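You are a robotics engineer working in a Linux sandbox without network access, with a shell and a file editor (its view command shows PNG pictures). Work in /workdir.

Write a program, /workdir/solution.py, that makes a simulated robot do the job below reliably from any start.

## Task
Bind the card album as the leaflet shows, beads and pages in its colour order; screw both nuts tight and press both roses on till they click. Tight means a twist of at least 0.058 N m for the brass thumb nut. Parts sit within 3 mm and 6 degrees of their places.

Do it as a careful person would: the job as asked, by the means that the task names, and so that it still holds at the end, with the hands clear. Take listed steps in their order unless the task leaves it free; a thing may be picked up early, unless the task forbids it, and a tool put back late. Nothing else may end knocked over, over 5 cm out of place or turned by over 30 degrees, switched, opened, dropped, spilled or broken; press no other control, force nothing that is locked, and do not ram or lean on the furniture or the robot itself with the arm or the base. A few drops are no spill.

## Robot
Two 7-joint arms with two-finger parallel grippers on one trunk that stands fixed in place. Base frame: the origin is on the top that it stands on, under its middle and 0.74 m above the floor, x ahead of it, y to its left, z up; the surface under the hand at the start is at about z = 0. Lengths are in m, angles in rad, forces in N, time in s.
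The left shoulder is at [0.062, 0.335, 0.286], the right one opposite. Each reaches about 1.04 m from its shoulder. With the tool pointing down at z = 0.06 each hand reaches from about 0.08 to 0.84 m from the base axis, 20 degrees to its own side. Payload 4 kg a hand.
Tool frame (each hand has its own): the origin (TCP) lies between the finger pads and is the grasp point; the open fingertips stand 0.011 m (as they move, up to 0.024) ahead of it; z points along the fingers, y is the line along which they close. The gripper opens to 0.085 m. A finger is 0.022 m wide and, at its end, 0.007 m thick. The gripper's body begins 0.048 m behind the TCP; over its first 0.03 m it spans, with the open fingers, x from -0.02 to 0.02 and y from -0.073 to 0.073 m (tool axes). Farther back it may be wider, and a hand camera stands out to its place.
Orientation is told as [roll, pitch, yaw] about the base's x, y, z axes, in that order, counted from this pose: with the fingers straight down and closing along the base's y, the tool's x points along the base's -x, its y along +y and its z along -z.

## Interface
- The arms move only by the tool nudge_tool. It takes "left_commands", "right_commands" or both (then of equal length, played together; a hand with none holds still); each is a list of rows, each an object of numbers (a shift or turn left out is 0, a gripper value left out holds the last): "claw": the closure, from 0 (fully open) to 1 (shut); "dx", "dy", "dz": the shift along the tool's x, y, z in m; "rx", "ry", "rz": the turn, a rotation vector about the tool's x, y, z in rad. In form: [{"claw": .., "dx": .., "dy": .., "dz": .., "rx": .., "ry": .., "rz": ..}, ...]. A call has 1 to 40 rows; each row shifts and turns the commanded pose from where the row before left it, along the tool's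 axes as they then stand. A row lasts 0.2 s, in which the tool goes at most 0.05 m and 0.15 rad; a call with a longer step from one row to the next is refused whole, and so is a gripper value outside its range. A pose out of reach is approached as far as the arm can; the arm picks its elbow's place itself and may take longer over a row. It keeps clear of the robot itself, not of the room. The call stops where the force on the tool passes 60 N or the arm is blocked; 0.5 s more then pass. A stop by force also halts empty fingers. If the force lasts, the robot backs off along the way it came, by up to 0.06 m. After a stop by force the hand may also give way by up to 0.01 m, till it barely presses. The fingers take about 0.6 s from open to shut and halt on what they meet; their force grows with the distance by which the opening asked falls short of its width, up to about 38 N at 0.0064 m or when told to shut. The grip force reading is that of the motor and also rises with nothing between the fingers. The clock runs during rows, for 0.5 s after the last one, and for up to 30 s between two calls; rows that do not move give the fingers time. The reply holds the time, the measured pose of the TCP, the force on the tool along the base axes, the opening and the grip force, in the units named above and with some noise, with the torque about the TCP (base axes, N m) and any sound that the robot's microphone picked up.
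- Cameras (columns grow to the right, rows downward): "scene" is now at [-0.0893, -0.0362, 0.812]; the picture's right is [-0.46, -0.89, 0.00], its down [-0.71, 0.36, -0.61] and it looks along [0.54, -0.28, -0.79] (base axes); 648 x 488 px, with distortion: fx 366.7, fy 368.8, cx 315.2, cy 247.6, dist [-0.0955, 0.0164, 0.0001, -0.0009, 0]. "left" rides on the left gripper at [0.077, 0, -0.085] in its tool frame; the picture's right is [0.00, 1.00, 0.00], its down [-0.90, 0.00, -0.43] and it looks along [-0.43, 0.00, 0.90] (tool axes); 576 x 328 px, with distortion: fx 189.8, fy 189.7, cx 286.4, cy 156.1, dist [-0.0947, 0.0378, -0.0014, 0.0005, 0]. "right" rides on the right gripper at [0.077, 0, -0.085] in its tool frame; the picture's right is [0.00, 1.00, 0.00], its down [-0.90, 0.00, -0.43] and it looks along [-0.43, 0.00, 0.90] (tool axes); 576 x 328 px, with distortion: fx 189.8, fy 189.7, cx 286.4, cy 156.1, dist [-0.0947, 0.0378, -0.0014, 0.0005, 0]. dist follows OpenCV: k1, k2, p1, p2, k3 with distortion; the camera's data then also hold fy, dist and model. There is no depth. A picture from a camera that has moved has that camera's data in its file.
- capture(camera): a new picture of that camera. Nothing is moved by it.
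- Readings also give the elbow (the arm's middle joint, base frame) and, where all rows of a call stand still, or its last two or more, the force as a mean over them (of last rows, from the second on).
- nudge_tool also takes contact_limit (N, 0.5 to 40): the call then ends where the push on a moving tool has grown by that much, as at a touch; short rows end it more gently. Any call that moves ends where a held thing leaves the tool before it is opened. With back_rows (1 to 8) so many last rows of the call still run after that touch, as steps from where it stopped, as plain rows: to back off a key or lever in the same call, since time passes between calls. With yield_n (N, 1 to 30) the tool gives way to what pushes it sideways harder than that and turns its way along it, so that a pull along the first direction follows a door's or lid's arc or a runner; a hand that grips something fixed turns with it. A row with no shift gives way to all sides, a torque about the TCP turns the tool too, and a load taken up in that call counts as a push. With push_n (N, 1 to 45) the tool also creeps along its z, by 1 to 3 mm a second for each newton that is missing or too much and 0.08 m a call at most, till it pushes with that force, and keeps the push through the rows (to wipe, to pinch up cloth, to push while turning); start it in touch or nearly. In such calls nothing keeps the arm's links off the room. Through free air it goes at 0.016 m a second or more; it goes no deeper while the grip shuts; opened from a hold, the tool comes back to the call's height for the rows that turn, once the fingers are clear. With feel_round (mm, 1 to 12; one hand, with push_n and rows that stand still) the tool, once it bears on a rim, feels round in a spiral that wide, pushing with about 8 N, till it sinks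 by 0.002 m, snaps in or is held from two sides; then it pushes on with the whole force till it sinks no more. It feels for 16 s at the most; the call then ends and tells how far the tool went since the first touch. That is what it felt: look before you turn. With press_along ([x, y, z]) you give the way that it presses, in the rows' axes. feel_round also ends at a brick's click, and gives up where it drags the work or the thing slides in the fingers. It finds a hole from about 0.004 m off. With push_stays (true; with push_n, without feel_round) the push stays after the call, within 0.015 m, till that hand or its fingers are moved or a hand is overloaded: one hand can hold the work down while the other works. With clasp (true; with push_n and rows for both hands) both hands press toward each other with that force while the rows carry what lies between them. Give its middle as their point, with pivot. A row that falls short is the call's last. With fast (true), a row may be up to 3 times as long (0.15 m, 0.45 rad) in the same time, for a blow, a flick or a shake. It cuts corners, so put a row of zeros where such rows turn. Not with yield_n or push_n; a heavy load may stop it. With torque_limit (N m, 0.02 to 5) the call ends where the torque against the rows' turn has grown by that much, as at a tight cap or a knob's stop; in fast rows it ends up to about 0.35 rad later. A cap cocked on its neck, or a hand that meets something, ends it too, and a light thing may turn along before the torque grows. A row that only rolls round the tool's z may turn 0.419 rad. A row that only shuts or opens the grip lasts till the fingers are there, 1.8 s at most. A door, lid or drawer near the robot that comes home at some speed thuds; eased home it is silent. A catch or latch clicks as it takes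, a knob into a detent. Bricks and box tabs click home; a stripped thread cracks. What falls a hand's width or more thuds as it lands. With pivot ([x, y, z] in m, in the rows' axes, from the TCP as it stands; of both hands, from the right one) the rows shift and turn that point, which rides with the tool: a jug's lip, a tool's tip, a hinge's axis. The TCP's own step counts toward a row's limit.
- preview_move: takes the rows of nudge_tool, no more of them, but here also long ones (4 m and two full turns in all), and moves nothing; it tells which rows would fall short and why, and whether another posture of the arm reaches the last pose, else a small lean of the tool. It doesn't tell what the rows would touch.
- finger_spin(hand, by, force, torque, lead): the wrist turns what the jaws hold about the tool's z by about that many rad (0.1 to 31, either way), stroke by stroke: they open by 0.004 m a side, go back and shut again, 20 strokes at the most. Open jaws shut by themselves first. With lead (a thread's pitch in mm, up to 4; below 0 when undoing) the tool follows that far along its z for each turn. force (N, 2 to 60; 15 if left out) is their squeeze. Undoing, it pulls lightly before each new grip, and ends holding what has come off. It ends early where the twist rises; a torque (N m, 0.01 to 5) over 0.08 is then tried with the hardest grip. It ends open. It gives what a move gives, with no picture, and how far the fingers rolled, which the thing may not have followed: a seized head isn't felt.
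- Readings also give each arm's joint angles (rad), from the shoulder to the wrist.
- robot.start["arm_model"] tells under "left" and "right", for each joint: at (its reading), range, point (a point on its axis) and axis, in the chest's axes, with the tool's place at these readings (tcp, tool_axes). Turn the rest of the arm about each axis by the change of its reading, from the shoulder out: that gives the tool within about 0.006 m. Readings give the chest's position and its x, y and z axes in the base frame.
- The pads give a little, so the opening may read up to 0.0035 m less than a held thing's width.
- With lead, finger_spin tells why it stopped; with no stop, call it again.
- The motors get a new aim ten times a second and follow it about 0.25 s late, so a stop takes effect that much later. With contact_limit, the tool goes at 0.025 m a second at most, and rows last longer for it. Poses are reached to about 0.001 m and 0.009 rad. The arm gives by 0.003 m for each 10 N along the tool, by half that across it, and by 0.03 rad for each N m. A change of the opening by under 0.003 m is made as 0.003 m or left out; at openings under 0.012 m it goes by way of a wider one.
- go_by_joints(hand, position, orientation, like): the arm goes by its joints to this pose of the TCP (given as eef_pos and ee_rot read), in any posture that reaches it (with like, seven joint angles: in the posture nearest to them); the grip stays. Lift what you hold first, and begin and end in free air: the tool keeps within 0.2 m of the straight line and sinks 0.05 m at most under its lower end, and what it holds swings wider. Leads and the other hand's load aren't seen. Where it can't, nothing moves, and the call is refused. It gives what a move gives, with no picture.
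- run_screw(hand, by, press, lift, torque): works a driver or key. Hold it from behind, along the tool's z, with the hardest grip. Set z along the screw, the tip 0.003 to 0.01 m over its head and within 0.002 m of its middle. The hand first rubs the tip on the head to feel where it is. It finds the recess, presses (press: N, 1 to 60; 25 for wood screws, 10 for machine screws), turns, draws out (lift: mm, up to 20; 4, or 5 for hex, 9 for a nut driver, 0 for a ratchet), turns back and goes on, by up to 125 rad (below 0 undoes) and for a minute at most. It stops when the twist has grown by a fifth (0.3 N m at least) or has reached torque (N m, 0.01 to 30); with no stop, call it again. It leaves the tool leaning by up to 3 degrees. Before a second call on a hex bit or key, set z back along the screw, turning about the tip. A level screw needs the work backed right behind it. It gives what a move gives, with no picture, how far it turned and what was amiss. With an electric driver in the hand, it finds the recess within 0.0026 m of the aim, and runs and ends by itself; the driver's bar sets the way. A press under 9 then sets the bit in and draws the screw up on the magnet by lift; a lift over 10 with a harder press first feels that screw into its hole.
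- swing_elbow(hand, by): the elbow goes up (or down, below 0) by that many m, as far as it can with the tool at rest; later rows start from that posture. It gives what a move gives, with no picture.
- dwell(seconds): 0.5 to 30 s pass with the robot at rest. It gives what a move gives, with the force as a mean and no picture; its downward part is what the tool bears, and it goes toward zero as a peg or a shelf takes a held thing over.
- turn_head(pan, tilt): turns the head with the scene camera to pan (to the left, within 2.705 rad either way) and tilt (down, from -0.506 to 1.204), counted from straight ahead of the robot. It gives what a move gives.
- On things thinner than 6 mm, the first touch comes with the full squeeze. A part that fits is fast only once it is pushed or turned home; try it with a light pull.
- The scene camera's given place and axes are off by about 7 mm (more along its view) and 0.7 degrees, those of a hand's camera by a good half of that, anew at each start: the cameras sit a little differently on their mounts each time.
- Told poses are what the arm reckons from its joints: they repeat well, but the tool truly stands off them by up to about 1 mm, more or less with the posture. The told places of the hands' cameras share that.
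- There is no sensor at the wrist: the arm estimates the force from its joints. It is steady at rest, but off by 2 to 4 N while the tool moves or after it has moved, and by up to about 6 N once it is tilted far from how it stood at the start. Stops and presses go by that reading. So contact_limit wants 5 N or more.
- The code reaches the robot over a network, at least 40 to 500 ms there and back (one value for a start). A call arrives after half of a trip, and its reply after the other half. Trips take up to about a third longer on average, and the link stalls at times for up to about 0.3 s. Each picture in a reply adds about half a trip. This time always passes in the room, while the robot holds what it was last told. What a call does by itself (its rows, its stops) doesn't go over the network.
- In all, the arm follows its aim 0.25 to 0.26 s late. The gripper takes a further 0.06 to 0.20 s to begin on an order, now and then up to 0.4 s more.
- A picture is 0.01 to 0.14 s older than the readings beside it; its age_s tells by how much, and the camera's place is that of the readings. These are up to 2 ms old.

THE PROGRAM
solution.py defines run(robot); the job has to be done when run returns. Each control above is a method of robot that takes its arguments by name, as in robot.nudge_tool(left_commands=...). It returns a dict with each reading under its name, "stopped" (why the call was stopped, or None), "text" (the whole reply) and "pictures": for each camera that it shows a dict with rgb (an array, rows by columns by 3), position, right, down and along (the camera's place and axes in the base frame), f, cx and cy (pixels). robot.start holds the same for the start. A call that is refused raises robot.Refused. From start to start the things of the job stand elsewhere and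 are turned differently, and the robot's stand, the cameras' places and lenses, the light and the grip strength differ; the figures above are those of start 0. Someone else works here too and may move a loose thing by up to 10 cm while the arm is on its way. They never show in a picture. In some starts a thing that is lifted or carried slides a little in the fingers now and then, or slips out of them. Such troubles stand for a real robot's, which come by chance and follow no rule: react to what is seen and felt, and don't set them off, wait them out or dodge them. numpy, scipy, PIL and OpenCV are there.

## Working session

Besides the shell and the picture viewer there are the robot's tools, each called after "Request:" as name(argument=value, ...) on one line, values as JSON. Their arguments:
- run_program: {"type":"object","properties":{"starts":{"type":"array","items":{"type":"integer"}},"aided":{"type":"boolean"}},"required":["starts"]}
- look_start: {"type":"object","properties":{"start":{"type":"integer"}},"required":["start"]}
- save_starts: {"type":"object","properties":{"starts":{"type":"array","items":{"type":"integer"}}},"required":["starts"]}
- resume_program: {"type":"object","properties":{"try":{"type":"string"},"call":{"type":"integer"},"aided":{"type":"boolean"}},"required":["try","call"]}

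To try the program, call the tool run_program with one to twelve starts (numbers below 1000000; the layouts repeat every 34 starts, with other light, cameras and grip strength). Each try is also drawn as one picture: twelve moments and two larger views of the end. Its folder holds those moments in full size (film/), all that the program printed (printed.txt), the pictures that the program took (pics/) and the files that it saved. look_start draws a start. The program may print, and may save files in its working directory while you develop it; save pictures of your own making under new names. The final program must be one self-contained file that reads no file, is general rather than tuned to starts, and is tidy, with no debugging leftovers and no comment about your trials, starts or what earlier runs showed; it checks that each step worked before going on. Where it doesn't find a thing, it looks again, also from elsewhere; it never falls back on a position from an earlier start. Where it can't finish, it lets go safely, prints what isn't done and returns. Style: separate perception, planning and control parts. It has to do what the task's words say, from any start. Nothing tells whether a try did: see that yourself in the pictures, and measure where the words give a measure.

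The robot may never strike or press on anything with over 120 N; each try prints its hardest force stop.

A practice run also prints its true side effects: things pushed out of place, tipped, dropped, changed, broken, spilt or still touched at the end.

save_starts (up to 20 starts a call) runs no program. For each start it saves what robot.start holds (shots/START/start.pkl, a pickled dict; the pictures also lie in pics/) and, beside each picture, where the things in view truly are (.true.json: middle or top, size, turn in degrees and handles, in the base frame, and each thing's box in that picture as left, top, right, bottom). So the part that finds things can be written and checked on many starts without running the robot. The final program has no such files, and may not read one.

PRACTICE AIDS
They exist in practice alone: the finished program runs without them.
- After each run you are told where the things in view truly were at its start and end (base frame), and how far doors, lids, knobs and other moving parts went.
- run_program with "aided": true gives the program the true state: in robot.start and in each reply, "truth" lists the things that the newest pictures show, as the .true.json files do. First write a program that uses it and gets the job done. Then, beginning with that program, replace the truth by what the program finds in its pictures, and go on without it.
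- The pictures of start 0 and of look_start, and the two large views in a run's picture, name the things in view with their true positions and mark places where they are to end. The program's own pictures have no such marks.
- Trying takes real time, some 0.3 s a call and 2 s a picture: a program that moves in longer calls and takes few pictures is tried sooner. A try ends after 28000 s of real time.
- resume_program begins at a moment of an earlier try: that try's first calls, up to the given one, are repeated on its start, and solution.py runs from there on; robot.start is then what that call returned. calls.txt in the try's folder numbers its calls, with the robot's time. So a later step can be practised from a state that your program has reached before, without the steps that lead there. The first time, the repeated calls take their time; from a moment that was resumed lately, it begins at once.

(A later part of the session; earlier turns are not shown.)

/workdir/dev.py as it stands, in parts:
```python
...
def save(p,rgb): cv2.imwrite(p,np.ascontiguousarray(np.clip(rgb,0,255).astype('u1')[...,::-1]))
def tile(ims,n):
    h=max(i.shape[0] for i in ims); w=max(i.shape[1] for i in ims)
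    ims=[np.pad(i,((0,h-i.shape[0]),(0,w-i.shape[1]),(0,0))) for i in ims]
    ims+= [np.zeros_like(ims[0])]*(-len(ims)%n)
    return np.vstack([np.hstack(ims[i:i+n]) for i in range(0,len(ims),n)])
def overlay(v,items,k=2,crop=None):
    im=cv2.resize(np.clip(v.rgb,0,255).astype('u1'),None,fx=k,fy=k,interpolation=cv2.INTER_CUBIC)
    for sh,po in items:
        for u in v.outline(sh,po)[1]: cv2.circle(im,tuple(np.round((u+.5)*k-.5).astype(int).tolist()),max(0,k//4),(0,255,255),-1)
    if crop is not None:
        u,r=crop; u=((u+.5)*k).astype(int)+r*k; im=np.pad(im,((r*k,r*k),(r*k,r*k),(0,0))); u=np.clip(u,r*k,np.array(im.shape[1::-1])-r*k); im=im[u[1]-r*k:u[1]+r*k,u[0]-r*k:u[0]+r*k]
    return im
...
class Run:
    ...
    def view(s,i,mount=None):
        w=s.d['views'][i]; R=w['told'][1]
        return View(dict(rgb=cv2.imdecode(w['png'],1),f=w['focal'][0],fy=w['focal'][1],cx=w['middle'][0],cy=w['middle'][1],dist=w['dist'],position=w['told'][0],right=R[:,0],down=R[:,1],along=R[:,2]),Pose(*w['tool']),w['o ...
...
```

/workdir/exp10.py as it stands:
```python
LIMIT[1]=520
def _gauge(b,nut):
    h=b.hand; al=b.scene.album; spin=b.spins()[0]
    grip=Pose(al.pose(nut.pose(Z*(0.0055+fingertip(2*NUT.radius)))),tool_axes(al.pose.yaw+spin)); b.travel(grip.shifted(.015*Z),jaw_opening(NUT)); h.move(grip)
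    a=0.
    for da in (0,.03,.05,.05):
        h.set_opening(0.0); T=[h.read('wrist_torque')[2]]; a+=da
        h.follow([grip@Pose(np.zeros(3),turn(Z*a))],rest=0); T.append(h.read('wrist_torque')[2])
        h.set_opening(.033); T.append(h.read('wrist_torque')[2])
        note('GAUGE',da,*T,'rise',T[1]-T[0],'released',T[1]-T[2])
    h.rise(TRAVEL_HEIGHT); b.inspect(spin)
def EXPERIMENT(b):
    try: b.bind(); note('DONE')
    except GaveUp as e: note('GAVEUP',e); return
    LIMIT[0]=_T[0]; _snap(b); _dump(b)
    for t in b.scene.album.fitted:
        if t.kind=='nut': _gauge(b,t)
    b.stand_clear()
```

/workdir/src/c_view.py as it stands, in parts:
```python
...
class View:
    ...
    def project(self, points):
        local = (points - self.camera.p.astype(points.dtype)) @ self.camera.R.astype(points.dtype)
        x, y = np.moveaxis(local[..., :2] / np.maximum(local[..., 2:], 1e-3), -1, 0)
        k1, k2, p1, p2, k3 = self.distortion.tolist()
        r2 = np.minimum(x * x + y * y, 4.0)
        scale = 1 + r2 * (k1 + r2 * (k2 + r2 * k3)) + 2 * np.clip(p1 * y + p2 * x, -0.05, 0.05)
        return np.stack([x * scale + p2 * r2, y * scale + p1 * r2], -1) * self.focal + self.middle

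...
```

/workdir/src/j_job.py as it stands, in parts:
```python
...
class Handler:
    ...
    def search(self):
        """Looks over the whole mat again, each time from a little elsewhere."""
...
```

```bash
cd /workdir; cat src/i_hand.py; sed -n 1,260p src/j_job.py
```

```text
# ======================================================================================
# Control: one hand
# ======================================================================================

FULL_OPENING = 0.085
TOUCH = 6.0  # N
NUT_TORQUE = 0.08  # N m; 0.058 counts as tight
NUT_PITCH = 1.0  # mm
LONGEST_SPIN = 5.7  # rad in one call, which keeps the calls short


class Hand:
    """Moves a hand by rows, and keeps track of the pose that it was told to take."""

    def __init__(self, robot, side):
        self.robot, self.side, self.reading = robot, side, robot.start
        self.command = self.pose
        self.mount, self.gains = np.zeros(6), np.ones(3, np.float32)
        self.heard = ""

    def read(self, name):
        return np.array(self.reading[f"{self.side}_{name}"])

    @property
    def pose(self):
        return Pose(self.read("eef_pos"), Rotation.from_euler("xyz", self.read("ee_rot")).as_matrix() @ TOOL_DOWN)

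    @property
    def joints(self):
        return self.read("joint angles")

    @property
    def opening(self):
        return float(self.read("gripper_width"))

    def call(self, control, aim=None, **arguments):
        """Runs a control of the robot; returns why it stopped early or was refused, if it was."""
        try:
            self.reading = getattr(self.robot, control)(**arguments)
        except self.robot.Refused as refusal:
            note("REFUSED", control, refusal)
            self.reading = {**self.robot.dwell(seconds=0.5), "stopped": f"refused: {refusal}"}
        self.heard += f" {self.reading.get('heard', '')}"
        pose = self.pose
        arrived = aim is not None and not self.reading["stopped"] and (
            np.linalg.norm(aim.p - pose.p) < 0.003 and np.linalg.norm(rotation_vector(aim.R.T @ pose.R)) < 0.02)
        self.command = aim.shifted(0.3 * (pose.p - aim.p)) if arrived else pose
        return self.reading["stopped"]

    def follow(self, poses, opening=None, rest=1, **options):
        """Goes through the poses, a row each, and then stands still for some rows."""
        poses = list(poses) + [poses[-1] if poses else self.command] * rest
        for first in range(0, len(poses), 40):
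            batch, rows = poses[first:first + 40], []
            for before, after in zip([poses[first - 1] if first else self.command] + batch, batch):
                step = before.inverse() @ after
                rows.append(dict(zip(("dx", "dy", "dz", "rx", "ry", "rz"),
                                     np.r_[step.p, rotation_vector(step.R)].tolist())))
            if opening is not None:
                rows[0]["claw"] = float(np.clip(1 - opening / FULL_OPENING, 0, 1))
            stopped = self.call("nudge_tool", batch[-1], **{f"{self.side}_commands": rows}, **options)
            if stopped:
                return stopped
        return None

    def take_posture(self, pose, joints):
        """Goes by the joints to this pose, in the posture nearest to these angles; returns whether it did."""
        orientation = Rotation.from_matrix(pose.R @ TOOL_DOWN).as_euler("xyz")
        return not self.call("go_by_joints", pose, hand=self.side, position=pose.p.tolist(),
                             orientation=orientation.tolist(), like=joints.tolist())

    def move(self, goal, step=ROW_SHIFT, **options):
        return self.follow(line(self.command, goal, step=step), **options)

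    def rise(self, height, **options):
        """Goes straight up or down till the TCP is at this height."""
        return self.move(self.command.shifted(Z * (height - self.pose.p[2])), **options)

    def lower_gently(self, height, force=TOUCH):
        return self.rise(height, step=0.004, rest=0, contact_limit=force)

    def press_down(self, height, force):
        """Goes down to this height, on through stops by force for as long as it gets further."""
        before = np.inf
        while height + 0.0025 < self.pose.p[2] < before - 0.0015:
            before = self.pose.p[2]
            self.lower_gently(height, force)
        return self.pose.p[2] < height + 0.0035

    def circle_down(self, start, end, radius=0.0008):
        """Goes down between these heights in small circles, so that a bore finds its way over a step."""
        centre, heights = self.command, np.arange(start, end, -0.0002)
        circling = [centre.at_height(height).shifted(radius * turn(Z * 1.1 * row) @ X)
                    for row, height in enumerate(heights)]
        return self.follow(circling + [centre.at_height(end)])

    def approach(self, goal, points=np.zeros((1, 3)), tolerance=0.0007):
        """Comes down to the goal, and again with a better aim if these tool points stand beside their places."""
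        aim = goal
        self.move(aim)
        for _ in range(3):
            error = (goal(points) - self.pose(points)) * [1, 1, 0]
            if np.linalg.norm(error, axis=1).max() < tolerance:
                break
            aim = aim.shifted(0.5 * error.mean(0))
            self.follow([aim.shifted(0.005 * Z), aim])

    def twist(self, angle):
        """Screws the nut between the jaws on by this angle at most, and opens; returns whether it came tight."""
        centre, calls = self.command.p, int(np.ceil(angle / LONGEST_SPIN))
        for _ in range(calls):
            stopped = self.call("finger_spin", hand=self.side, by=angle / calls, force=15, torque=NUT_TORQUE,
                                lead=NUT_PITCH)
            note("twist", angle / calls, self.reading.get("fingers rolled"), self.reading.get("strokes"), stopped, self.heard.strip(), (self.pose.p - centre) * 1e3, self.opening)
            self.set_opening(jaw_opening(NUT))
            if stopped:
                return "twist" in stopped
            self.move(Pose(centre, self.command.R).at_height(self.command.p[2]))
        return False

    def set_opening(self, opening):
        self.follow([], opening, rest=2)

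    def look(self):
        picture = self.robot.capture(camera=self.side)["pictures"][self.side]
        return View(picture, self.pose, self.opening, self.mount, self.gains)


# ======================================================================================
# Control: the job
# ======================================================================================

GRIP_LIFT = 0.0006  # a thing rises by so much as the fingers squeeze it
LEFT_HAND_REST = np.array([0.40, 0.13, 0.53])
SURVEY = [Pose(np.array(place), tool_axes(np.radians(yaw), lean)) for *place, yaw, lean in (
    (0.25, -0.19, 0.20, 0, 0), (0.41, -0.2, 0.17, 0, 0), (0.57, -0.2, 0.17, 0, 0), (0.55, -0.17, 0.15, -90, 0),
    (0.79, -0.2, 0.17, -179, 0.35), (0.66, -0.2, 0.17, -179, 0), (0.50, -0.2, 0.17, -179, 0))]


class GaveUp(Exception):
    pass


class Handler:
    """Looks for the loose things, takes them and sets them down."""

    def __init__(self, robot):
        self.robot, self.hand = robot, Hand(robot, "right")
        self.kinematics = Kinematics(robot.start, "right")
        self.scene = self.planner = self.held = None
        self.random = np.random.default_rng()

    def make_ready(self):
        """Takes the left hand out of the way, and brings the right elbow outward."""
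        left = Hand(self.robot, "left")
        left.move(Pose(LEFT_HAND_REST, left.command.R))
        self.hand.take_posture(SURVEY[0], self.kinematics.inverse(SURVEY[0], USUAL_POSTURE, SWIVEL))

    def survey(self, shift):
        """Pictures of the whole mat, free of their colour cast."""
        views = []
        for pose in SURVEY:
            self.hand.move(pose.shifted(shift))
            views.append(self.hand.look())
        gains = colour_gains(views)
        self.hand.gains *= gains
        for view in views:
            view.rgb *= gains
        return views

    def read_order(self, table):
        """Faces the leaflet; returns its pose and the order of its beads and pages."""
        for x, y, z in ((0, -0.12, 0.19), (0.05, -0.14, 0.2), (-0.05, -0.12, 0.18), (0, -0.09, 0.19)):
            self.hand.move(Pose(np.array([table.mat.p[0] + x, y, z]), tool_axes(-np.pi / 2, 1.2)))
            view = self.hand.look()
            leaflet, score = find_leaflet(view, table)
            order = read_leaflet(view, leaflet) if score > 0.25 else None
            note("leaflet", score, order)
            if order:
                return leaflet, order
        raise GaveUp("the leaflet could not be read")

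    def explore(self):
        """Calibrates the camera, finds the things and reads the leaflet; returns its order."""
        for shift in (np.zeros(3), 0.03 * Y, -0.04 * Y):
            views = self.survey(shift)
            self.hand.mount, boards = calibrate(views)
            table = find_table(views, boards)
            if table and any(board.kind == "back cover" for board in boards):
                break
        else:
            raise GaveUp("the back cover could not be found on the mat")
        back = next(board for board in boards if board.kind == "back cover")
        boards.remove(back)
        leaflet, order = self.read_order(table)
        self.scene = Scene(table, leaflet, Album(Pose.level(*back.pose.p[:2], MAT_TOP, back.pose.yaw)), boards)
        self.planner = Planner(self.kinematics, self.scene)
        for view in views:
            self.scene.notice(view)
        return order

    def search(self):
        """Looks over the whole mat again, each time from a little elsewhere."""
        note("search")
        self.straighten()
        shift = self.random.uniform(-1, 1, 3) * [0.02, 0.05, 0.0]
        for pose in SURVEY:
            if self.travel(pose.shifted(shift), FULL_OPENING):
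                view = self.hand.look()
                self.scene.notice_boards(view, search=True)
                self.scene.notice(view)

    def route(self, goal):
        load = self.held.pose(underside(self.held.shape)) if self.held else np.zeros((0, 3))
        return self.planner.route(self.hand.command, self.hand.joints, goal, load)

    def travel(self, goal, opening=None):
        """Goes to the goal by way of the travelling height; returns whether it got there."""
        route = self.route(goal)
        if route is None or self.hand.follow(route[0], opening):
            return False
        error = goal.inverse() @ self.hand.pose
        note("fell short", error.p * 1e3, rotation_vector(error.R)) if np.linalg.norm(error.p) > 0.003 else None
        return np.linalg.norm(error.p) < 0.005 and np.linalg.norm(rotation_vector(error.R)) < 0.05

    def straighten(self):
        """Brings the arm back to its usual posture if the elbow has wandered or the wrist has flipped."""
        hand = self.hand
        if hand.joints[5] < 0 or abs(self.kinematics.swivel(hand.joints) - SWIVEL) > 0.7:
            note("straighten", hand.joints, self.kinematics.swivel(hand.joints))
            if not self.travel(Pose(HUB, tool_axes(lean_and_yaw(hand.pose.R)[1])), FULL_OPENING):
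                hand.rise(HUB[2])
            for joints in self.planner.way_back(hand.joints):
                if not hand.take_posture(self.kinematics.forward(joints)[0], joints):
                    break
            note("straightened", hand.joints, self.kinematics.swivel(hand.joints))

    def first_grasp(self, thing, yaws=YAWS, leans=LEANS):
        """The best grasp that the arm can get to, and its lean."""
        grasps = self.planner.grasps(thing, yaws, leans, self.scene.album.pose.yaw)
        return next((grasp for grasp in grasps[:25] if self.route(grasp[0])), (None, None))

    def go_to_see(self, thing, grasp):
        """Brings the camera near the thing, with the hand turned as for the grasp or else any way."""
        upward = 0.2 if isinstance(thing.shape, Board) else 0.1
        yaw = lean_and_yaw(grasp.R)[1] if grasp else self.random.choice(YAWS)
        yaws = sorted(YAWS[::3], key=lambda other: abs(wrap(other - yaw)))
        choices = ([grasp.R] if grasp else []) + [tool_axes(yaw, lean) for lean in (0.0, 0.35, 0.7) for yaw in yaws]
        poses = (viewpoint(axes, thing.middle, height, upward) for axes in choices for height in (TRAVEL_HEIGHT, 0.17))
        relief, points = Relief(self.scene, []), hand_points(FULL_OPENING)
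        return any(self.travel(pose, FULL_OPENING) for pose in poses
                   if self.kinematics.reaches(pose.p, pose.R) and relief.clearance(pose(points)) > 0.015)

    def examine(self, thing, grasp):
        """Looks closely at a thing; returns what lies there and how, or None."""
        if not self.go_to_see(thing, grasp):
            return None
        view = self.hand.look()
        self.scene.notice(view)
        seen = nearest([other for other in self.scene.loose if isinstance(other.shape, type(thing.shape))],
                       thing.middle, 0.02)
        if seen is None:
            return None
        if isinstance(seen.shape, Round):
            seen.pose = fit_part(view, seen, self.scene.table).pose
        else:
            seen.pose = fit_pose([view], seen.shape, seen.pose, slack(0.003, 0.001, 0.03, 0.03))
        note("examined", seen.kind, seen.pose.p, np.degrees(seen.pose.tilt), support([view], seen.shape, seen.pose))
        return seen

    def take(self, thing, grasp):
        """Grips the thing and lifts it; returns whether it is in the hand."""
        hand, shape = self.hand, thing.shape
        above = 0.022 * Z
        if not self.travel(grasp.shifted(above), jaw_opening(shape)):
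            return False
        view = hand.look()
        spread = slack(0.002, 0.0002, 0, 0.02 * isinstance(shape, Board))
        pose = fit_pose([view], shape, thing.pose, spread, (3, 2, 1.5))
        shift = Thing(thing.kind, pose).handle[1].p - thing.handle[1].p
        note("hover", shift * 1e3, support([view], shape, pose), view.outline(shape, pose)[3])
        kind = thing.kind
        if shape is BEAD and self.is_ready(thing):
            thing.kind = name_bead(view, pose)
        if support([view], shape, pose) < 0.3 or np.linalg.norm(shift) > 0.004 or thing.kind != kind:
            hand.rise(TRAVEL_HEIGHT)
            return False
        grasp = grasp.shifted(shift * [1, 1, 0])
        hand.follow(line(hand.command, grasp, step=0.004), rest=0, contact_limit=TOUCH)
        in_hand = hand.pose.inverse() @ pose.shifted(GRIP_LIFT * Z)
        if hand.pose.p[2] < grasp.p[2] + 0.003:
            hand.set_opening(0.0)
            if self.grips(thing):
                self.held = centred(Thing(thing.kind, in_hand))
                note("gripped", hand.opening, self.held.pose.p * 1e3, in_hand.p * 1e3)
                self.scene.loose.remove(thing)
                hand.rise(TRAVEL_HEIGHT)
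                return self.still_holds()
            hand.set_opening(jaw_opening(shape))
        hand.rise(TRAVEL_HEIGHT)
        return False

    def grips(self, thing):
        handle = thing.handle[0]
        return handle.shoulder - 0.004 < self.hand.opening < np.hypot(2 * handle.radius, handle.height) + 0.001

    def still_holds(self):
        """Whether the thing is still in the hand; if not, it is looked for."""
        if self.held and not self.grips(self.held):
            note("lost", self.held.kind, self.hand.pose.p)
            self.held = None
            self.search()
        return self.held is not None

    def set_down(self, lean, reserved=()):
        """Puts the held thing on a free place of the mat, as near to flat as the lean allows."""
        hand, held = self.hand, self.held
        lean = best_landing(held, held.pose.R[:, 2], lean)[0]
        parkings = self.planner.parkings(held, held.pose, lean, hand.command, reserved)
        parking = next((pose for pose in itertools.islice(parkings, 200)
                        if self.planner.is_easy_to_take(Thing(held.kind, pose @ held.pose)) and self.route(pose)), None)
        if parking is None:
            raise GaveUp(f"there is no room to set down the {held.kind}")
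        arrived = self.travel(parking.shifted(0.014 * Z))
        if self.still_holds() and arrived:
            hand.lower_gently(parking.p[2] - 0.001)
            self.release()
            pose = parking @ held.pose
            if isinstance(held.shape, Round):
                pose = Pose.level(*Thing(held.kind, pose).middle[:2], MAT_TOP)
            self.scene.loose.append(Thing(held.kind, pose, 0.0))

    def release(self):
        self.hand.set_opening(jaw_opening(self.held.shape) - 0.003)
        self.held = None
        self.hand.rise(TRAVEL_HEIGHT)

    def make_room(self, board, in_hand, lean):
        """Moves small parts aside if the board could not be set down anywhere; returns whether it did."""
        lean, start = best_landing(board, in_hand.R[:, 2], lean)[0], self.hand.command
        if next(self.planner.parkings(board, in_hand, lean, start), None):
            return False
        parts = [thing for thing in self.scene.loose if isinstance(thing.shape, Round)]
        places = [Thing(board.kind, pose @ in_hand) for pose in
                  self.planner.parkings(board, in_hand, lean, start, ignoring=parts)]

        def in_the_way(place):
            return [part for part in parts
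                    if outside_rectangle(place.pose.inverse()(part.middle), BOARD_HALF) < part.shape.radius + 0.008]

        if not places:
            raise GaveUp(f"there is no room to set down the {board.kind}")
        place = min(places, key=lambda place: len(in_the_way(place)))
        for part in in_the_way(place):
            part = self.examine(part, self.first_grasp(part)[0])
            if part:
                self.bring_near(part, [place])
        return True

    def bring_near(self, thing, reserved=()):
        """Takes a thing however it can be taken, and sets it down where it is easier to take."""
        grasp, lean = self.first_grasp(thing)
        if grasp is None:
            return
        if isinstance(thing.shape, Board) and self.make_room(thing, grasp.inverse() @ thing.pose, lean):
            return
        note("bring near", thing.kind, np.degrees(lean_and_yaw(grasp.R)[1]), np.degrees(lean))
        if self.take(thing, grasp):
            self.set_down(lean, reserved)

    def is_ready(self, thing):
        """Whether it lies flat on the mat."""
        return thing.pose.R[2, 2] > np.cos(0.04) and self.scene.table.off_mat(thing.middle) < -0.003

    def choose(self, kind, tried, misnamed):
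        """The thing to try next, or None; if misnamed, a small part of any name will do."""
        small = isinstance(SHAPES[kind], Round)
        tries = {thing: sum(np.linalg.norm(thing.middle - place) < 0.02 for place in tried) + (thing.kind != kind)
                 for thing in self.scene.loose
                 if thing.kind == kind or misnamed and small and isinstance(thing.shape, Round)}

        def cost(thing):
            return (np.linalg.norm(thing.middle - self.scene.album.pose.p) + 0.2 * (not self.is_ready(thing))
                    + 10 * self.scene.table.off_mat(thing.middle).clip(0) + tries[thing])

        return min((thing for thing in tries if tries[thing] < 2), key=cost, default=None)
```

```bash
cd /workdir; sed -n 260,520p src/j_job.py; cat footer.py; cat dev.py
```

```text
        return min((thing for thing in tries if tries[thing] < 2), key=cost, default=None)

    def fetch(self, kind, spins):
        """Takes a thing of this kind from straight above; a board with the hand at one of these angles to it."""
        for searches in range(4):
            if searches:
                self.search()
            tried = []
            while len(tried) < 8 and (thing := self.choose(kind, tried, searches > 0)):
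                self.straighten()
                again = any(np.linalg.norm(thing.middle - place) < 0.02 for place in tried)
                tried.append(thing.middle)
                grasp = None if again else self.upright_grasp(thing, spins) or self.first_grasp(thing)[0]
                thing = self.examine(thing, grasp)
                if thing and thing.kind == kind:
                    grasp = self.upright_grasp(thing, spins)
                    if grasp is None:
                        self.bring_near(thing)
                    elif self.take(thing, grasp):
                        return
        raise GaveUp(f"no {kind} could be taken")

    def upright_grasp(self, thing, spins):
        if not self.is_ready(thing):
            return None
        if isinstance(thing.shape, Round):
            return self.first_grasp(thing, YAWS, [0.0])[0]
        grasps = (self.first_grasp(thing, [thing.pose.yaw + spin], [0.0])[0] for spin in spins)
        return next((grasp for grasp in grasps if grasp), None)


class Binder(Handler):
    """Puts the album together."""

    def __init__(self, robot):
        super().__init__(robot)
        self.steps = None

    def spins(self):
        """The angles to the album at which the hand can work over it, the squarest first."""
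        album = self.scene.album
        spins = [spin for spin in SPINS if all(
            self.route(Pose(album.pose(place + 0.05 * Z), tool_axes(album.pose.yaw + spin + more)))
            for place, more in ((POSTS[0], 0.08), (POSTS[1], -0.08)))]
        if not spins:
            raise GaveUp("the album lies out of reach")
        return spins

    def inspect(self, spin):
        """Looks at the album from over its button, and from higher if it has moved; returns the picture."""
        album = self.scene.album
        for height in (TRAVEL_HEIGHT, TRAVEL_HEIGHT, 0.26, TRAVEL_HEIGHT, 0.3, TRAVEL_HEIGHT):
            before = album.pose
            over = Pose(before(BUTTON), tool_axes(before.yaw + spin)).at_height(height)
            if self.travel(over, FULL_OPENING):
                view = self.hand.look()
                found = album.locate(view)
                note("album", found, (album.pose.p - before.p) * 1e3, np.degrees(wrap(album.pose.yaw - before.yaw)),
                     support([view], album.posts(), album.pose))
                if found and height == TRAVEL_HEIGHT and np.linalg.norm(album.pose.p - before.p) < 0.01:
                    return view
        raise GaveUp(f"the {album.top().kind} is not where it belongs")

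    def measure_held(self, view):
        """Finds how the thing sits in the fingers; returns whether it sits well enough to go on."""
        held = self.held
        fit = fit_held(view, held)
        note("held", (fit.pose.p - held.pose.p) * 1e3, rotation_vector(fit.pose.R @ held.pose.R.T) * 1e3, fit.score)
        if fit.score > (0.6 if isinstance(held.shape, Board) else 0.25):
            held.pose = fit.pose
            return held.pose.tilt < 0.2
        return False

    def over_seat(self, seat, height, spin):
        """The tool's pose that holds the thing level over its seat, at this height in the album."""
        album, held = self.scene.album, self.held
        goal = album.pose @ seat.at_height(height)
        if isinstance(held.shape, Board):
            return goal @ held.pose.inverse()
        axes = tool_axes(album.pose.yaw + spin)
        axes = turn_onto(axes @ held.pose.R[:, 2], Z) @ axes
        return Pose(goal.p - axes @ held.pose.p, axes)

    def hover(self, seat, height, spin):
        """Brings the held thing beside its pins and looks; returns the picture if the thing sits well."""
        shape = self.held.shape
        aside = self.scene.album.pose.R @ X * (0.022 if isinstance(shape, Board) else shape.radius)
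        arrived = self.travel(self.over_seat(seat, height, spin).shifted(aside))
        view = self.hand.look() if self.still_holds() and arrived else None
        return view if view and self.measure_held(view) else None

    def line_up(self, seat, tip, spin):
        """Brings the held thing just over pins whose tips are at this height; returns whether it is there."""
        hand, album, board = self.hand, self.scene.album, isinstance(self.held.shape, Board)
        view = self.hover(seat, tip + 0.008, spin)
        if view is None:
            return False
        view = view.without(Thing(self.held.kind, view.tool @ self.held.pose).bodies(0.0005) + album.caps())
        pins = Stud(seat.p) if self.held.kind == "rose" else album.posts()
        note("posts", support([view], pins, album.pose), album.is_in_place(view))
        if not album.refine(view, pins) and not album.is_in_place(view):
            return False
        goal = self.over_seat(seat, tip + 0.003, spin)
        hand.approach(goal, self.held.pose(POSTS if board else np.zeros((1, 3))))
        note("lined up", (hand.pose.p - goal.p) * 1e3, rotation_vector(hand.pose.R @ goal.R.T) * 1e3)
        return True

    def sink_to(self, depth, seat, spin):
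        """Lowers the held thing this far past the posts' tips; returns whether it went."""
        hand = self.hand
        went = hand.press_down(self.over_seat(seat, POST_TOP - depth, spin).p[2], TOUCH)
        if went and isinstance(self.held.shape, Board):
            self.measure_held(hand.look())
            holes = (hand.pose @ self.held.pose)(POSTS)[:, 2] - MAT_TOP - POST_TOP
            note("holes", holes * 1e3)
            return holes.max() < 0.004 - depth
        return went

    def thread(self, seat, spin):
        """Slides the held bead or board down the posts; returns whether it has reached its seat."""
        if not self.sink_to(0.0065, seat, spin):
            note("missed the tips", (self.hand.pose.p - self.over_seat(seat, POST_TOP, spin).p) * 1e3)
            return False
        step = self.over_seat(seat, POST_TOP - THREAD_LENGTH, spin).p[2]
        self.hand.circle_down(step + 0.001, step - 0.003)
        if not self.sink_to(min(0.0145, POST_TOP - seat.p[2] + 0.001), seat, spin):
            note("caught on the step", (self.hand.pose.p - self.over_seat(seat, POST_TOP, spin).p) * 1e3)
            return False
        handle = (self.hand.pose @ self.held.pose)(BUTTON * isinstance(self.held.shape, Board))
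        seated = self.hand.pose.p[2] - handle[2] + MAT_TOP + seat.p[2]
        return self.hand.press_down(seated - 0.001, 8.0)

    def start_nut(self, seat, spin):
        """Sets the held nut on its post and gives it its first turns; returns whether it went on."""
        hand, tip = self.hand, self.over_seat(seat, POST_TOP, spin).p[2]
        hand.lower_gently(tip - 0.007, 5.0)
        if hand.pose.p[2] > tip - 0.0025:
            hand.circle_down(tip, tip - 0.0035)
        note("nut touch", (hand.pose.p[2] - tip) * 1e3)
        if hand.pose.p[2] > tip - 0.0025:
            return False
        hand.twist(17.0)
        return True

    def tighten(self, nut):
        """Screws a started nut down till it is tight, with a look at the album between the turns."""
        album, hand = self.scene.album, self.hand
        for angle in (11.0,) + (3.0,) * 7:
            self.straighten()
            spin = self.spins()[0]
            place = album.pose(nut.pose(Z * (0.0055 + fingertip(2 * NUT.radius))))
            grip = Pose(place, tool_axes(album.pose.yaw + spin))
            if self.travel(grip.shifted(0.015 * Z), jaw_opening(NUT)):
                hand.lower_gently(grip.p[2])
                tight = hand.pose.p[2] < grip.p[2] + 0.003 and hand.twist(angle)
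                hand.rise(TRAVEL_HEIGHT)
                if album.is_seated(self.inspect(spin), nut) and tight:
                    return
        raise GaveUp("a nut could not be screwed tight")

    def press_on(self, seat, spin):
        """Presses the held rose onto its stud; returns whether it clicked."""
        hand, home = self.hand, self.over_seat(seat, seat.p[2], spin).p[2]

        def clicked():
            return "snap" in hand.heard or "click" in hand.heard

        def on_stud():
            return hand.pose.p[2] < home + STUD_HEIGHT / 2

        hand.heard = ""
        hand.lower_gently(home - 0.002, 5.0)
        note("rose", (hand.pose.p - self.over_seat(seat, seat.p[2], spin).p) * 1e3, hand.heard.strip())
        if not clicked() and not on_stud():
            hand.follow([], rest=10, push_n=30, feel_round=3)
        for force in (15, 28, 40):
            if not clicked() and on_stud():
                hand.lower_gently(home - 0.018, force)
        return clicked()

    def put_on(self, seat, spin):
        """Fits the held thing to the album and lets go of it; returns whether it did."""
        kind = self.held.kind
        fit = {"nut": self.start_nut, "rose": self.press_on}.get(kind, self.thread)
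        tip = seat.p[2] + STUD_HEIGHT if kind == "rose" else POST_TOP
        if isinstance(self.held.shape, Board) and not self.hover(seat, tip + 0.05, spin):
            return False
        for _ in range(3):
            if not self.line_up(seat, tip, spin):
                break
            if fit(seat, spin):
                self.release()
                return True
            self.hand.rise(TRAVEL_HEIGHT, step=0.008)
        return False

    def add(self, kind, index):
        """Fetches the first or second thing of a kind, puts it on and sees that it is there."""
        album = self.scene.album
        for _ in range(5):
            self.straighten()
            spins, thing = self.spins(), Thing(kind, album.seat(kind, index))
            self.fetch(kind, spins)
            if self.put_on(thing.pose, spins[0]):
                album.fitted.append(thing)
                if album.is_seated(self.inspect(spins[0]), thing, 0.007 if kind == "nut" else 0.003):
                    return self.tighten(thing) if kind == "nut" else None
                album.fitted.pop()
                self.search()
            elif self.still_holds():
                self.set_down(0.0)
            self.inspect(spins[0])
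        raise GaveUp(f"the {kind} could not be fitted")

    def bind(self):
        self.make_ready()
        order = self.explore()
        self.steps = [(kind, index) for kind in order + ["front cover", "nut", "rose"]
                      for index in range(1 if isinstance(SHAPES[kind], Board) else 2)]
        self.straighten()
        self.inspect(self.spins()[0])
        self.work()

    def work(self):
        while self.steps:
            self.add(*self.steps[0])
            self.steps.pop(0)

    def stand_clear(self):
        """Sets down what the hand may still hold, and lifts it well clear."""
        if self.held:
            with contextlib.suppress(GaveUp):
                self.set_down(0.0)
        if self.held:
            self.hand.lower_gently(MAT_TOP)
            self.release()
        self.hand.rise(max(self.hand.pose.p[2], 0.22))


def run(robot):
    binder = Binder(robot)
    try:
        binder.bind()
    except (GaveUp, robot.Refused) as reason:
        left = ", ".join(kind for kind, _ in binder.steps) if binder.steps else "the whole album"
        print(f"Not finished, as {reason}. Not done: {left}.")
    else:
        print("The album is bound: both nuts came tight and both roses clicked.")
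    with contextlib.suppress(robot.Refused):
        binder.stand_clear()


# ---- development harness
import pickle, time, traceback, base64, zlib
np.set_printoptions(precision=2, suppress=True, linewidth=200)
_LOG = []; _F = []; _N = [0]; _T = [0.0]; _VIEWS = []
def _fmt(w):
    if isinstance(w, (float, np.floating)): return '%.3f' % w
    if isinstance(w, np.ndarray) and np.abs(w).max() < 1 and len(w) == 3 and np.abs(w*1000-np.round(w*1000)).max() >= 0: return np.array2string(w, precision=4)
    return str(w)
def note(*words):
    _F[0].write('c%d p%d t%.0f ' % (_N[0], len(_VIEWS) - 1, _T[0]) + ' '.join(map(_fmt, words)) + '\n'); _F[0].flush()
class _Spy:
    def __init__(s, r): s.r = r; s.start = r.start; s.Refused = r.Refused
    def __getattr__(s, name):
        def f(**k):
            if _T[0] > LIMIT[0] + LIMIT[1]: raise RuntimeError('dev time limit')
            r = getattr(s.r, name)(**k); _N[0] += 1; _T[0] = r.get('t', _T[0])
            _LOG.append((_N[0], name, {a: (len(b) if 'commands' in a else b) for a, b in k.items()}, {a: b for a, b in r.items() if a not in ('pictures', 'arm_model')}))
            if r.get('stopped'): note('  stop:', name, r['stopped'][:70], r['right_eef_pos'], r['right_wrist_force'])
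            return r
        return f
_look = Hand.look
def _spylook(self):
    v = _look(self)
    _VIEWS.append(dict(png=cv2.imencode('.png', np.round(v.rgb/self.gains).astype('u1'))[1], focal=v.focal, middle=v.middle, dist=v.distortion, told=(v.told.p, v.told.R), tool=(v.tool.p, v.tool.R), opening=self.opening, call=_N[0]))
    return v
Hand.look = _spylook
def _enc(o):
    if isinstance(o, (Pose, Thing, Album, Table, Scene, Kinematics)): return ('@', type(o).__name__, {k: _enc(v) for k, v in o.__dict__.items()})
    if isinstance(o, list): return [_enc(x) for x in o]
    return o
def _dec(o):
    if isinstance(o, tuple) and len(o) == 3 and isinstance(o[0], str) and o[0] == '@':
        x = object.__new__(globals()[o[1]]); x.__dict__.update({k: _dec(v) for k, v in o[2].items()}); return x
    if isinstance(o, list): return [_dec(x) for x in o]
    return o
_STATES = {}
def _snap(b):
    _STATES[_N[0]] = dict(scene=_enc(b.scene), kin=_enc(b.kinematics), mount=b.hand.mount, gains=b.hand.gains, steps=list(b.steps or []), held=_enc(b.held), command=_enc(b.hand.command), call=_N[0], pics=len(_VIEWS))
_add = Binder.add
def _spyadd(self, *a):
    LIMIT[0] = _T[0]; _snap(self); note('=====', *a); _dump(self); return _add(self, *a)
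Binder.add = _spyadd
def _dump(b): pickle.dump(dict(log=_LOG, views=_VIEWS, states=_STATES, mount=b.hand.mount, gains=b.hand.gains), open('dev.pkl', 'wb'))
_run = run; _BS = []
_init = Handler.__init__
def _spyinit(self, robot): _BS.append(self); _init(self, robot)
Handler.__init__ = _spyinit
def run(robot):
    _F.append(open('notes.txt', 'w')); t = time.process_time(); robot = _Spy(robot); LIMIT[0] = _T[0] = robot.start['t']
    try:
        if RESUME:
            st = pickle.loads(zlib.decompress(base64.b64decode(RESUME))); b = object.__new__(Binder); _BS.append(b); _N[0] = st['call']
            b.robot = robot; b.random = np.random.default_rng(); b.hand = Hand(robot, 'right'); b.hand.mount = st['mount']; b.hand.gains = st['gains']; b.hand.command = _dec(st['command']); b.kinematics = _dec(st['kin']); b.scene = _dec(st['scene'])
            b.planner = Planner(b.kinematics, b.scene); b.held = _dec(st['held']); b.steps = st['steps']
            (EXPERIMENT or Binder.work)(b)
        elif EXPERIMENT: EXPERIMENT(Binder(robot))
        else: _run(robot)
    except Exception:
        note(traceback.format_exc()); print(traceback.format_exc()[-80:])
    note('end; cpu', time.process_time() - t); _snap(_BS[0]); _dump(_BS[0])
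LIMIT = [0, 170]; RESUME = None; EXPERIMENT = None
import glob,pickle,time,json,sys,os
for _f in sorted(glob.glob('/workdir/src/[a-z]_*.py')): exec(compile(open(_f).read(),_f,'exec'))
def note(*w): pass
np.set_printoptions(precision=4,suppress=True,linewidth=190)
def oldview(l,m=np.zeros(6)):
    p,r=l; return View(p,Pose(np.array(r['right_eef_pos']),Rotation.from_euler('xyz',r['right_ee_rot']).as_matrix()@TOOL_DOWN),r['right_gripper_width'],m,np.ones(3,'f'))
def oldlog(run):
    L=pickle.load(open(f'/workdir/runs/{run}/log.pkl','rb')); return L
def save(p,rgb): cv2.imwrite(p,np.ascontiguousarray(np.clip(rgb,0,255).astype('u1')[...,::-1]))
def tile(ims,n):
    h=max(i.shape[0] for i in ims); w=max(i.shape[1] for i in ims)
    ims=[np.pad(i,((0,h-i.shape[0]),(0,w-i.shape[1]),(0,0))) for i in ims]
    ims+= [np.zeros_like(ims[0])]*(-len(ims)%n)
    return np.vstack([np.hstack(ims[i:i+n]) for i in range(0,len(ims),n)])
def overlay(v,items,k=2,crop=None):
    im=cv2.resize(np.clip(v.rgb,0,255).astype('u1'),None,fx=k,fy=k,interpolation=cv2.INTER_CUBIC)
    for sh,po in items:
        for u in v.outline(sh,po)[1]: cv2.circle(im,tuple(np.round((u+.5)*k-.5).astype(int).tolist()),max(0,k//4),(0,255,255),-1)
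    if crop is not None:
        u,r=crop; u=((u+.5)*k).astype(int)+r*k; im=np.pad(im,((r*k,r*k),(r*k,r*k),(0,0))); u=np.clip(u,r*k,np.array(im.shape[1::-1])-r*k); im=im[u[1]-r*k:u[1]+r*k,u[0]-r*k:u[0]+r*k]
    return im
_s=open('/workdir/footer.py').read(); exec(_s[_s.index('def _enc'):_s.index('_STATES = {}')].replace('_enc','enc').replace('_dec','dec'))
class Run:
    def __init__(s,name):
        s.dir=sorted(glob.glob(f'/workdir/runs/{name}'))[-1]; s.d=pickle.load(open(s.dir+'/dev.pkl','rb')); s.mount=s.d['mount']; s.gains=s.d.get('gains',np.ones(3,'f')); s.log=s.d['log']; s.n=len(s.d['views'])
    def view(s,i,mount=None):
        w=s.d['views'][i]; R=w['told'][1]
        return View(dict(rgb=cv2.imdecode(w['png'],1),f=w['focal'][0],fy=w['focal'][1],cx=w['middle'][0],cy=w['middle'][1],dist=w['dist'],position=w['told'][0],right=R[:,0],down=R[:,1],along=R[:,2]),Pose(*w['tool']),w['opening'],s.mount if mount is None else mount,s.gains)
    def state(s,c=None):
        k=sorted(s.d['states']); k=k[0] if c is None else [x for x in k if x<=c][-1]
        return {a:dec(b) for a,b in s.d['states'][k].items()}

def dataset():
    D=pickle.load(open('/workdir/data.pkl','rb'))
    for n,d in D.items():
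        r=Run(n); r.mount=d['mount']; r.gains=colour_gains([r.view(i) for i in range(7)]); yield n,d,r

class FakeRobot:
    def __init__(s,reading): s.start=reading
def binder(name,c=None):
    r=Run(name); st=r.state(max(r.d['states']) if c is None else c); reading=[l[3] for l in r.log if l[0]<=st['call'] and 'right_eef_pos' in l[3]][-1]
    b=object.__new__(Binder); b.hand=Hand(FakeRobot(reading),'right'); b.hand.mount=st['mount']; b.hand.gains=st['gains']; b.hand.command=st['command']; b.kinematics=st['kin']; b.scene=st['scene']; b.planner=Planner(b.kinematics,b.scene); b.held=st['held']; b.steps=st['steps']; b.run=r; b.random=np.random.default_rng()
    return b
```

```bash
cd /workdir; cat t15.py; ls runs | tail -30; cat exp11.py; cat exp12.py; cat t12.py
```

```text
from dev import *
r=Run('022_start483'); print(sorted(r.d['states']))
b=binder('022_start483',220); sc=b.scene
v=r.view(60); sc.notice(v); t=nearest(sc.loose,np.array([.4564,-.3347,0]),.02); t.pose=fit_part(v,t,sc.table).pose; print(t.pose.p,t.pose.R[:,2])
rd=[l[3] for l in r.log if l[0]<=236 and 'right_eef_pos' in l[3]][-1]; b.hand.reading=rd; b.hand.command=b.hand.pose
g,lean=b.first_grasp(t); print(np.degrees(lean),np.degrees(lean_and_yaw(g.R)[1]))
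held=centred(Thing(t.kind,g.inverse()@t.pose)); b.held=held; sc.loose.remove(t)
rd=[l[3] for l in r.log if l[0]<=241 and 'right_eef_pos' in l[3]][-1]; b.hand.reading=rd; b.hand.command=b.hand.pose; print(b.hand.joints)
print([(np.degrees(e).round(),round(np.degrees(np.arccos((tool_axes(0,e)@held.pose.R[:,2])[2])))) for e in LEANS])
L=best_landing(held,held.pose.R[:,2],lean)[0]; print('landing',np.degrees(L))
for e in LEANS:
    t0=time.time(); P=list(b.planner.parkings(held,held.pose,e,b.hand.command)); ok=[i for i,p in enumerate(P[:60:6]) if b.route(p)]
    print(np.degrees(e).round(),len(P),ok,[round(np.degrees(lean_and_yaw(p.R)[1])) for p in P[:200:20]],round(time.time()-t0,1))
P=list(b.planner.parkings(held,held.pose,LEANS[-1],b.hand.command)); t0=time.time()
print([(i,round(np.degrees(lean_and_yaw(p.R)[1]))) for i,p in list(enumerate(P))[::8] if b.route(p)],time.time()-t0)
020_start430
020_start433
020_start438
020_start439
020_start440
020_start441
021_start411
021_start412
021_start420
021_start422
021_start423
021_start428
021_start430
021_start433
021_start438
021_start439
021_start440
021_start441
022_start476
022_start477
022_start480
022_start482
022_start483
022_start484
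022_start485
022_start486
022_start492
022_start493
022_start499
022_start500
LIMIT[1]=900
def EXPERIMENT(b):
    global LONGEST_SPIN
    b.make_ready(); b.explore(); b.straighten(); spin=b.spins()[0]; b.inspect(spin); al=b.scene.album
    b.fetch('nut',[spin]); nut=Thing('nut',Pose(POSTS[0]+Z*.068))
    LONGEST_SPIN=31
    ok=b.put_on(nut.pose,spin); note('PUT',ok); al.fitted.append(nut)
    LONGEST_SPIN=5.7
    note('SEATED',al.is_seated(b.inspect(spin),nut,0.007))
    b.tighten(nut); note('DONE'); b.stand_clear()
LIMIT[1]=1200
from dev import *
D=pickle.load(open('parts.pkl','rb'))
def mk(d):
    w=d['w']; R=w['told'][1]
    return View(dict(rgb=cv2.imdecode(w['png'],1),f=w['focal'][0],fy=w['focal'][1],cx=w['middle'][0],cy=w['middle'][1],dist=w['dist'],position=w['told'][0],right=R[:,0],down=R[:,1],along=R[:,2]),Pose(*w['tool']),w['opening'],d['mount'],d['gains'])
def ev(fn,show=True,name='o.png'):
    bad=[];ims=[];E=[]
    for k,d in enumerate(D):
        v=mk(d); T=dec(d['T']); f=fn(v,Thing(d['kind'],Pose(d['p'])),T); t=d['true']
        tt=min(t['tilt'],180-t['tilt']); de=np.degrees(f.pose.tilt)-tt; e=(f.middle-t['centre'])*1e3
        E.append([abs(de),np.linalg.norm(e[:2]),tt])
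        if abs(de)>12 or np.linalg.norm(e[:2])>3:
            bad.append(k)
            if show: print(k,d['run'],d['i'],d['kind'],'true',tt,'err',round(de),e.round(1),round(f.score,2),round(T.off_mat(f.middle)*1e3))
            u=v.project(np.array([t['centre']]))[0]; ims.append(overlay(v,[(f.shape,f.pose)],5,(u,24)))
    E=np.array(E); print(len(D),'bad',len(bad),'tipped',(E[:,2]>3).sum(),'median',np.median(E[:,:2],0),'p90',np.percentile(E[:,:2],90,axis=0))
    if ims: save(name,tile(ims[:25],5))
if __name__=='__main__': ev(fit_part)
```

```bash
cd /workdir; cat mock.py; cat lint.py; tail -40 runs/022_start500/notes.txt | cut -c1-200
```

```text
from dev import *
import dev
class Mock:
    class Refused(Exception): pass
    def __init__(s,b): s.b=b; s.pose=b.hand.pose; s.j=b.hand.joints; s.w=.085; s.start=dict(b.hand.reading); s.n=0; s.floor=None
    def rd(s,**k):
        s.n+=1; return dict(right_eef_pos=s.pose.p,right_ee_rot=Rotation.from_matrix(s.pose.R@TOOL_DOWN).as_euler('xyz'),right_gripper_width=s.w,right_wrist_force=[0,0,0],right_wrist_torque=[0,0,0],**{'right_joint angles':s.j},**{'stopped':None,**k})
    def nudge_tool(s,right_commands,**o):
        for r in right_commands:
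            s.pose=s.pose@Pose(np.array([r['dx'],r['dy'],r['dz']]),turn([r['rx'],r['ry'],r['rz']])); j=s.b.kinematics.inverse(s.pose,s.j); s.j=s.j if j is None else j
            if 'claw' in r: s.w=max(.085*(1-r['claw']),.025)
        return s.rd(**({'heard':'snap'} if o.get('contact_limit',0)>10 else {}))
    def go_by_joints(s,position,orientation,like,hand): s.j=np.array(like); s.pose=s.b.kinematics.forward(s.j)[0]; return s.rd()
    def dwell(s,seconds): return s.rd()
    def finger_spin(s,by,**k):
        s.k=getattr(s,'k',0)+1
        if s.k in (2,5): s.w=.025; raise s.Refused('the controller broke the call off')
        s.w=.037; return s.rd(**{'fingers rolled':by,'strokes':1,'stopped':'the twist rose' if by<5 else None})
    def capture(s,camera):
        w=s.b.run.d['views'][97]; c=s.pose@Pose(*w['tool']).inverse()@Pose(*w['told']); R=c.R
        return dict(pictures=dict(right=dict(rgb=cv2.imdecode(w['png'],1),f=w['focal'][0],fy=w['focal'][1],cx=w['middle'][0],cy=w['middle'][1],dist=w['dist'],position=c.p,right=R[:,0],down=R[:,1],along=R[:,2])))
if __name__=='__main__':
    r=Run('014_start209'); ks=sorted(r.d['states']); b=binder('014_start209',ks[-2]); print(b.steps); m=b.hand.robot=b.robot=Mock(b)
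    dev.note=lambda *w: print(*w) if len(b.steps)<2 and w[0]!='rose' else None
    def wrap_(cls,name,val):
        f=getattr(cls,name)
        def g(*a,**k): f(*a,**k); return val
        setattr(cls,name,g)
    wrap_(Album,'is_seated',True); Album.locate=lambda s,v:(v.without(s.caps()),True)[1]; Album.refine=lambda *a:0; wrap_(Album,'is_in_place',True); Binder.measure_held=lambda *a:True
    Scene.notice=lambda *a:None; Scene.notice_boards=lambda *a,**k:None; dev.fit_part=lambda v,t,tb:t; dev.fit_pose=lambda v,s,g,*a:g; dev.support=lambda *a:1.
    [(setattr(t,'kind','rose'),setattr(t,'pose',Pose.level(.68,-.3,.006))) for t in b.scene.loose if t.kind=='white bead']
    print([(t.kind,t.middle) for t in b.scene.loose]); b.work(); print('done',m.n); LIMIT=[0,0]; src=open('exp10.py').read(); dev.LIMIT=LIMIT; exec(src,dev.__dict__); dev._gauge(b,b.scene.album.fitted[-3]); b.stand_clear(); print(m.pose.p)
import ast,re,builtins,symtable
s=open('/workdir/solution.py').read(); T=ast.parse(s)
for i,l in enumerate(s.split('\n')):
    if len(l)>120: print('long',i+1,len(l))
words=re.findall(r'\w+',s)
import collections; C=collections.Counter(words)
for n in ast.walk(T):
    if isinstance(n,(ast.FunctionDef,ast.ClassDef)) and C[n.name]==1 and not n.name.startswith('__'): print('unused def',n.name)
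    if isinstance(n,ast.FunctionDef):
        st={x.id for x in ast.walk(n) if isinstance(x,ast.Name) and isinstance(x.ctx,ast.Store)}|{a.arg for a in n.args.args}
        ld={x.id for x in ast.walk(n) if isinstance(x,ast.Name) and isinstance(x.ctx,ast.Load)}
        u=st-ld-{'_','self'}
        if u: print('unused in',n.name,u)
top=symtable.symtable(s,'s','exec'); G={x.get_name() for x in top.get_symbols() if x.is_assigned() or x.is_imported()}
print('unused globals',[g for g in G if C[g]==1])
def walk(t):
    for x in t.get_symbols():
        if x.is_global() and x.get_name() not in G and not hasattr(builtins,x.get_name()): print('undefined',x.get_name(),t.get_name())
    for c in t.get_children(): walk(c)
walk(top)
c589 p139 t1078 examined nut [ 0.4627 -0.1131  0.006 ] 0.000 0.923
c591 p140 t1079 hover [ 0.256   0.2784 -0.0064] 0.845 1.000
c593 p140 t1083 gripped 0.024 [ 0.2 -0.  25.3] [ 0.2  -0.77 25.3 ]
c596 p141 t1086 held [0.44   0.7279 0.5636] [0. 0. 0.] 0.736
c596 p141 t1086 posts 0.677 True
c597 p141 t1087 lined up [-0.399  -0.0485  0.4366] [ 7.08  1.69 -1.76]
c598 p141 t1088   stop: nudge_tool stopped in row 3 (right hand): the force on the tool changed by as muc [0.5119, -0.1103, 0.1082] [-0.2, 0.8, -0.3]
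c599 p141 t1092 nut touch -0.763
c602 p142 t1095 held [-0.1169 -0.4034 -0.0105] [0. 0. 0.] 0.721
c602 p142 t1095 posts 0.586 True
c603 p142 t1096 lined up [-0.2563 -0.0826 -0.2532] [-5.08 -1.78 -2.47]
c604 p142 t1098   stop: nudge_tool stopped in row 3 (right hand): the force on the tool changed by as muc [0.5114, -0.1103, 0.1081] [2.3, 2.2, 0.6]
c605 p142 t1102 nut touch -0.853
c608 p143 t1105 held [0.0126 0.0963 0.059 ] [0. 0. 0.] 0.721
c608 p143 t1105 posts 0.580 True
c609 p143 t1106 lined up [-0.149  -0.0472 -0.2122] [ 2.04  0.91 -0.82]
c610 p143 t1108   stop: nudge_tool stopped in row 3 (right hand): the force on the tool changed by as muc [0.512, -0.1101, 0.1081] [1.4, 2.1, -0.6]
c611 p143 t1112 nut touch -0.812
c618 p144 t1121 album True [-0.224   0.0059  0.    ] 0.047 0.493
c620 p145 t1123 examined nut [ 0.4628 -0.1134  0.006 ] 0.000 0.935
c622 p146 t1125 hover [0.0192 0.2115 0.0009] 0.842 1.000
c624 p146 t1128 gripped 0.024 [ 0.13 -0.   25.6 ] [ 0.13 -0.13 25.6 ]
c627 p147 t1131 held [0.6365 0.4654 0.6076] [ 0. -0.  0.] 0.727
c627 p147 t1131 posts 0.604 True
c629 p147 t1134 lined up [0.011  0.6262 0.0898] [-0.16 -4.    6.14]
c630 p147 t1135   stop: nudge_tool stopped in row 3 (right hand): the force on the tool changed by as muc [0.512, -0.1094, 0.1091] [1.0, 1.1, -0.4]
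c631 p147 t1139 nut touch -0.210
c634 p148 t1142 held [-0.0109  0.1161  0.1229] [0. 0. 0.] 0.721
c634 p148 t1142 posts 0.614 True
c635 p148 t1144 lined up [ 0.0244 -0.1631 -0.4331] [ 4.23  4.81 -1.8 ]
c636 p148 t1145   stop: nudge_tool stopped in row 3 (right hand): the force on the tool changed by as muc [0.5119, -0.1099, 0.1091] [0.2, 2.2, -0.9]
c637 p148 t1149 nut touch -0.433
c640 p149 t1152 held [ 0.0198 -0.1371  0.1833] [0. 0. 0.] 0.727
c640 p149 t1152 posts 0.663 True
c641 p149 t1153 lined up [-0.4256  0.1551  0.0837] [-2.    0.09 -2.11]
c642 p149 t1154   stop: nudge_tool stopped in row 3 (right hand): the force on the tool changed by as muc [0.5118, -0.1098, 0.1091] [1.4, 1.9, -1.1]
c643 p149 t1159 nut touch -0.516
c646 p149 t1164   stop: nudge_tool stopped in row 4 (right hand): the force on the tool changed by as muc [0.4638, -0.114, 0.0327] [1.6, 1.0, 0.8]
c650 p150 t1168 album True [-0.1435 -0.0324  0.    ] 0.040 0.491
c651 p150 t1169 end; cpu 63.182
```

```bash
cd /workdir; grep -n "examined nut\|lost\|examined rose" runs/022_start500/notes.txt | cut -c1-160; cat > t16.py <<'E'
from dev import *
r=Run('022_start500'); ims=[]
for i,c in ((112,None),(121,None),(127,None),(139,None),(145,None)):
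    v=r.view(i); 
    import re
    l=[x for x in open(r.dir+'/notes.txt') if f' p{i} ' in x and 'examined' in x][0]; p=np.array(list(map(float,re.search(r'\[(.*?)\]',l).group(1).split())))
    ims.append(overlay(v,[],6,(v.project(np.array([p+Z*.006]))[0],28)))
    v=r.view(i+1); ims.append(overlay(v,[],4,(v.project(np.array([p+Z*.006]))[0],42)))
save('o.png',tile(ims,5))
E
python t16.py
```

```text
201:c383 p94 t586 examined nut [ 0.666  -0.1528  0.006 ] 0.000 0.887
233:c464 p110 t868 examined rose [ 0.7249 -0.3229  0.006 ] 0.000 0.946
234:c466 p111 t876 examined rose [ 0.3127 -0.3716  0.006 ] 0.000 0.853
237:c471 p112 t891 examined nut [ 0.5092 -0.0217  0.006 ] 0.000 0.855
242:c476 p113 t898 lost nut [ 0.5094 -0.0204  0.13  ]
246:c494 p121 t932 examined nut [ 0.5005 -0.0443  0.006 ] 0.000 0.922
265:c526 p127 t986 examined nut [ 0.4629 -0.1137  0.006 ] 0.000 0.941
284:c557 p133 t1031 examined nut [ 0.4633 -0.1136  0.006 ] 0.000 0.920
303:c589 p139 t1078 examined nut [ 0.4627 -0.1131  0.006 ] 0.000 0.923
322:c620 p145 t1123 examined nut [ 0.4628 -0.1134  0.006 ] 0.000 0.935
```

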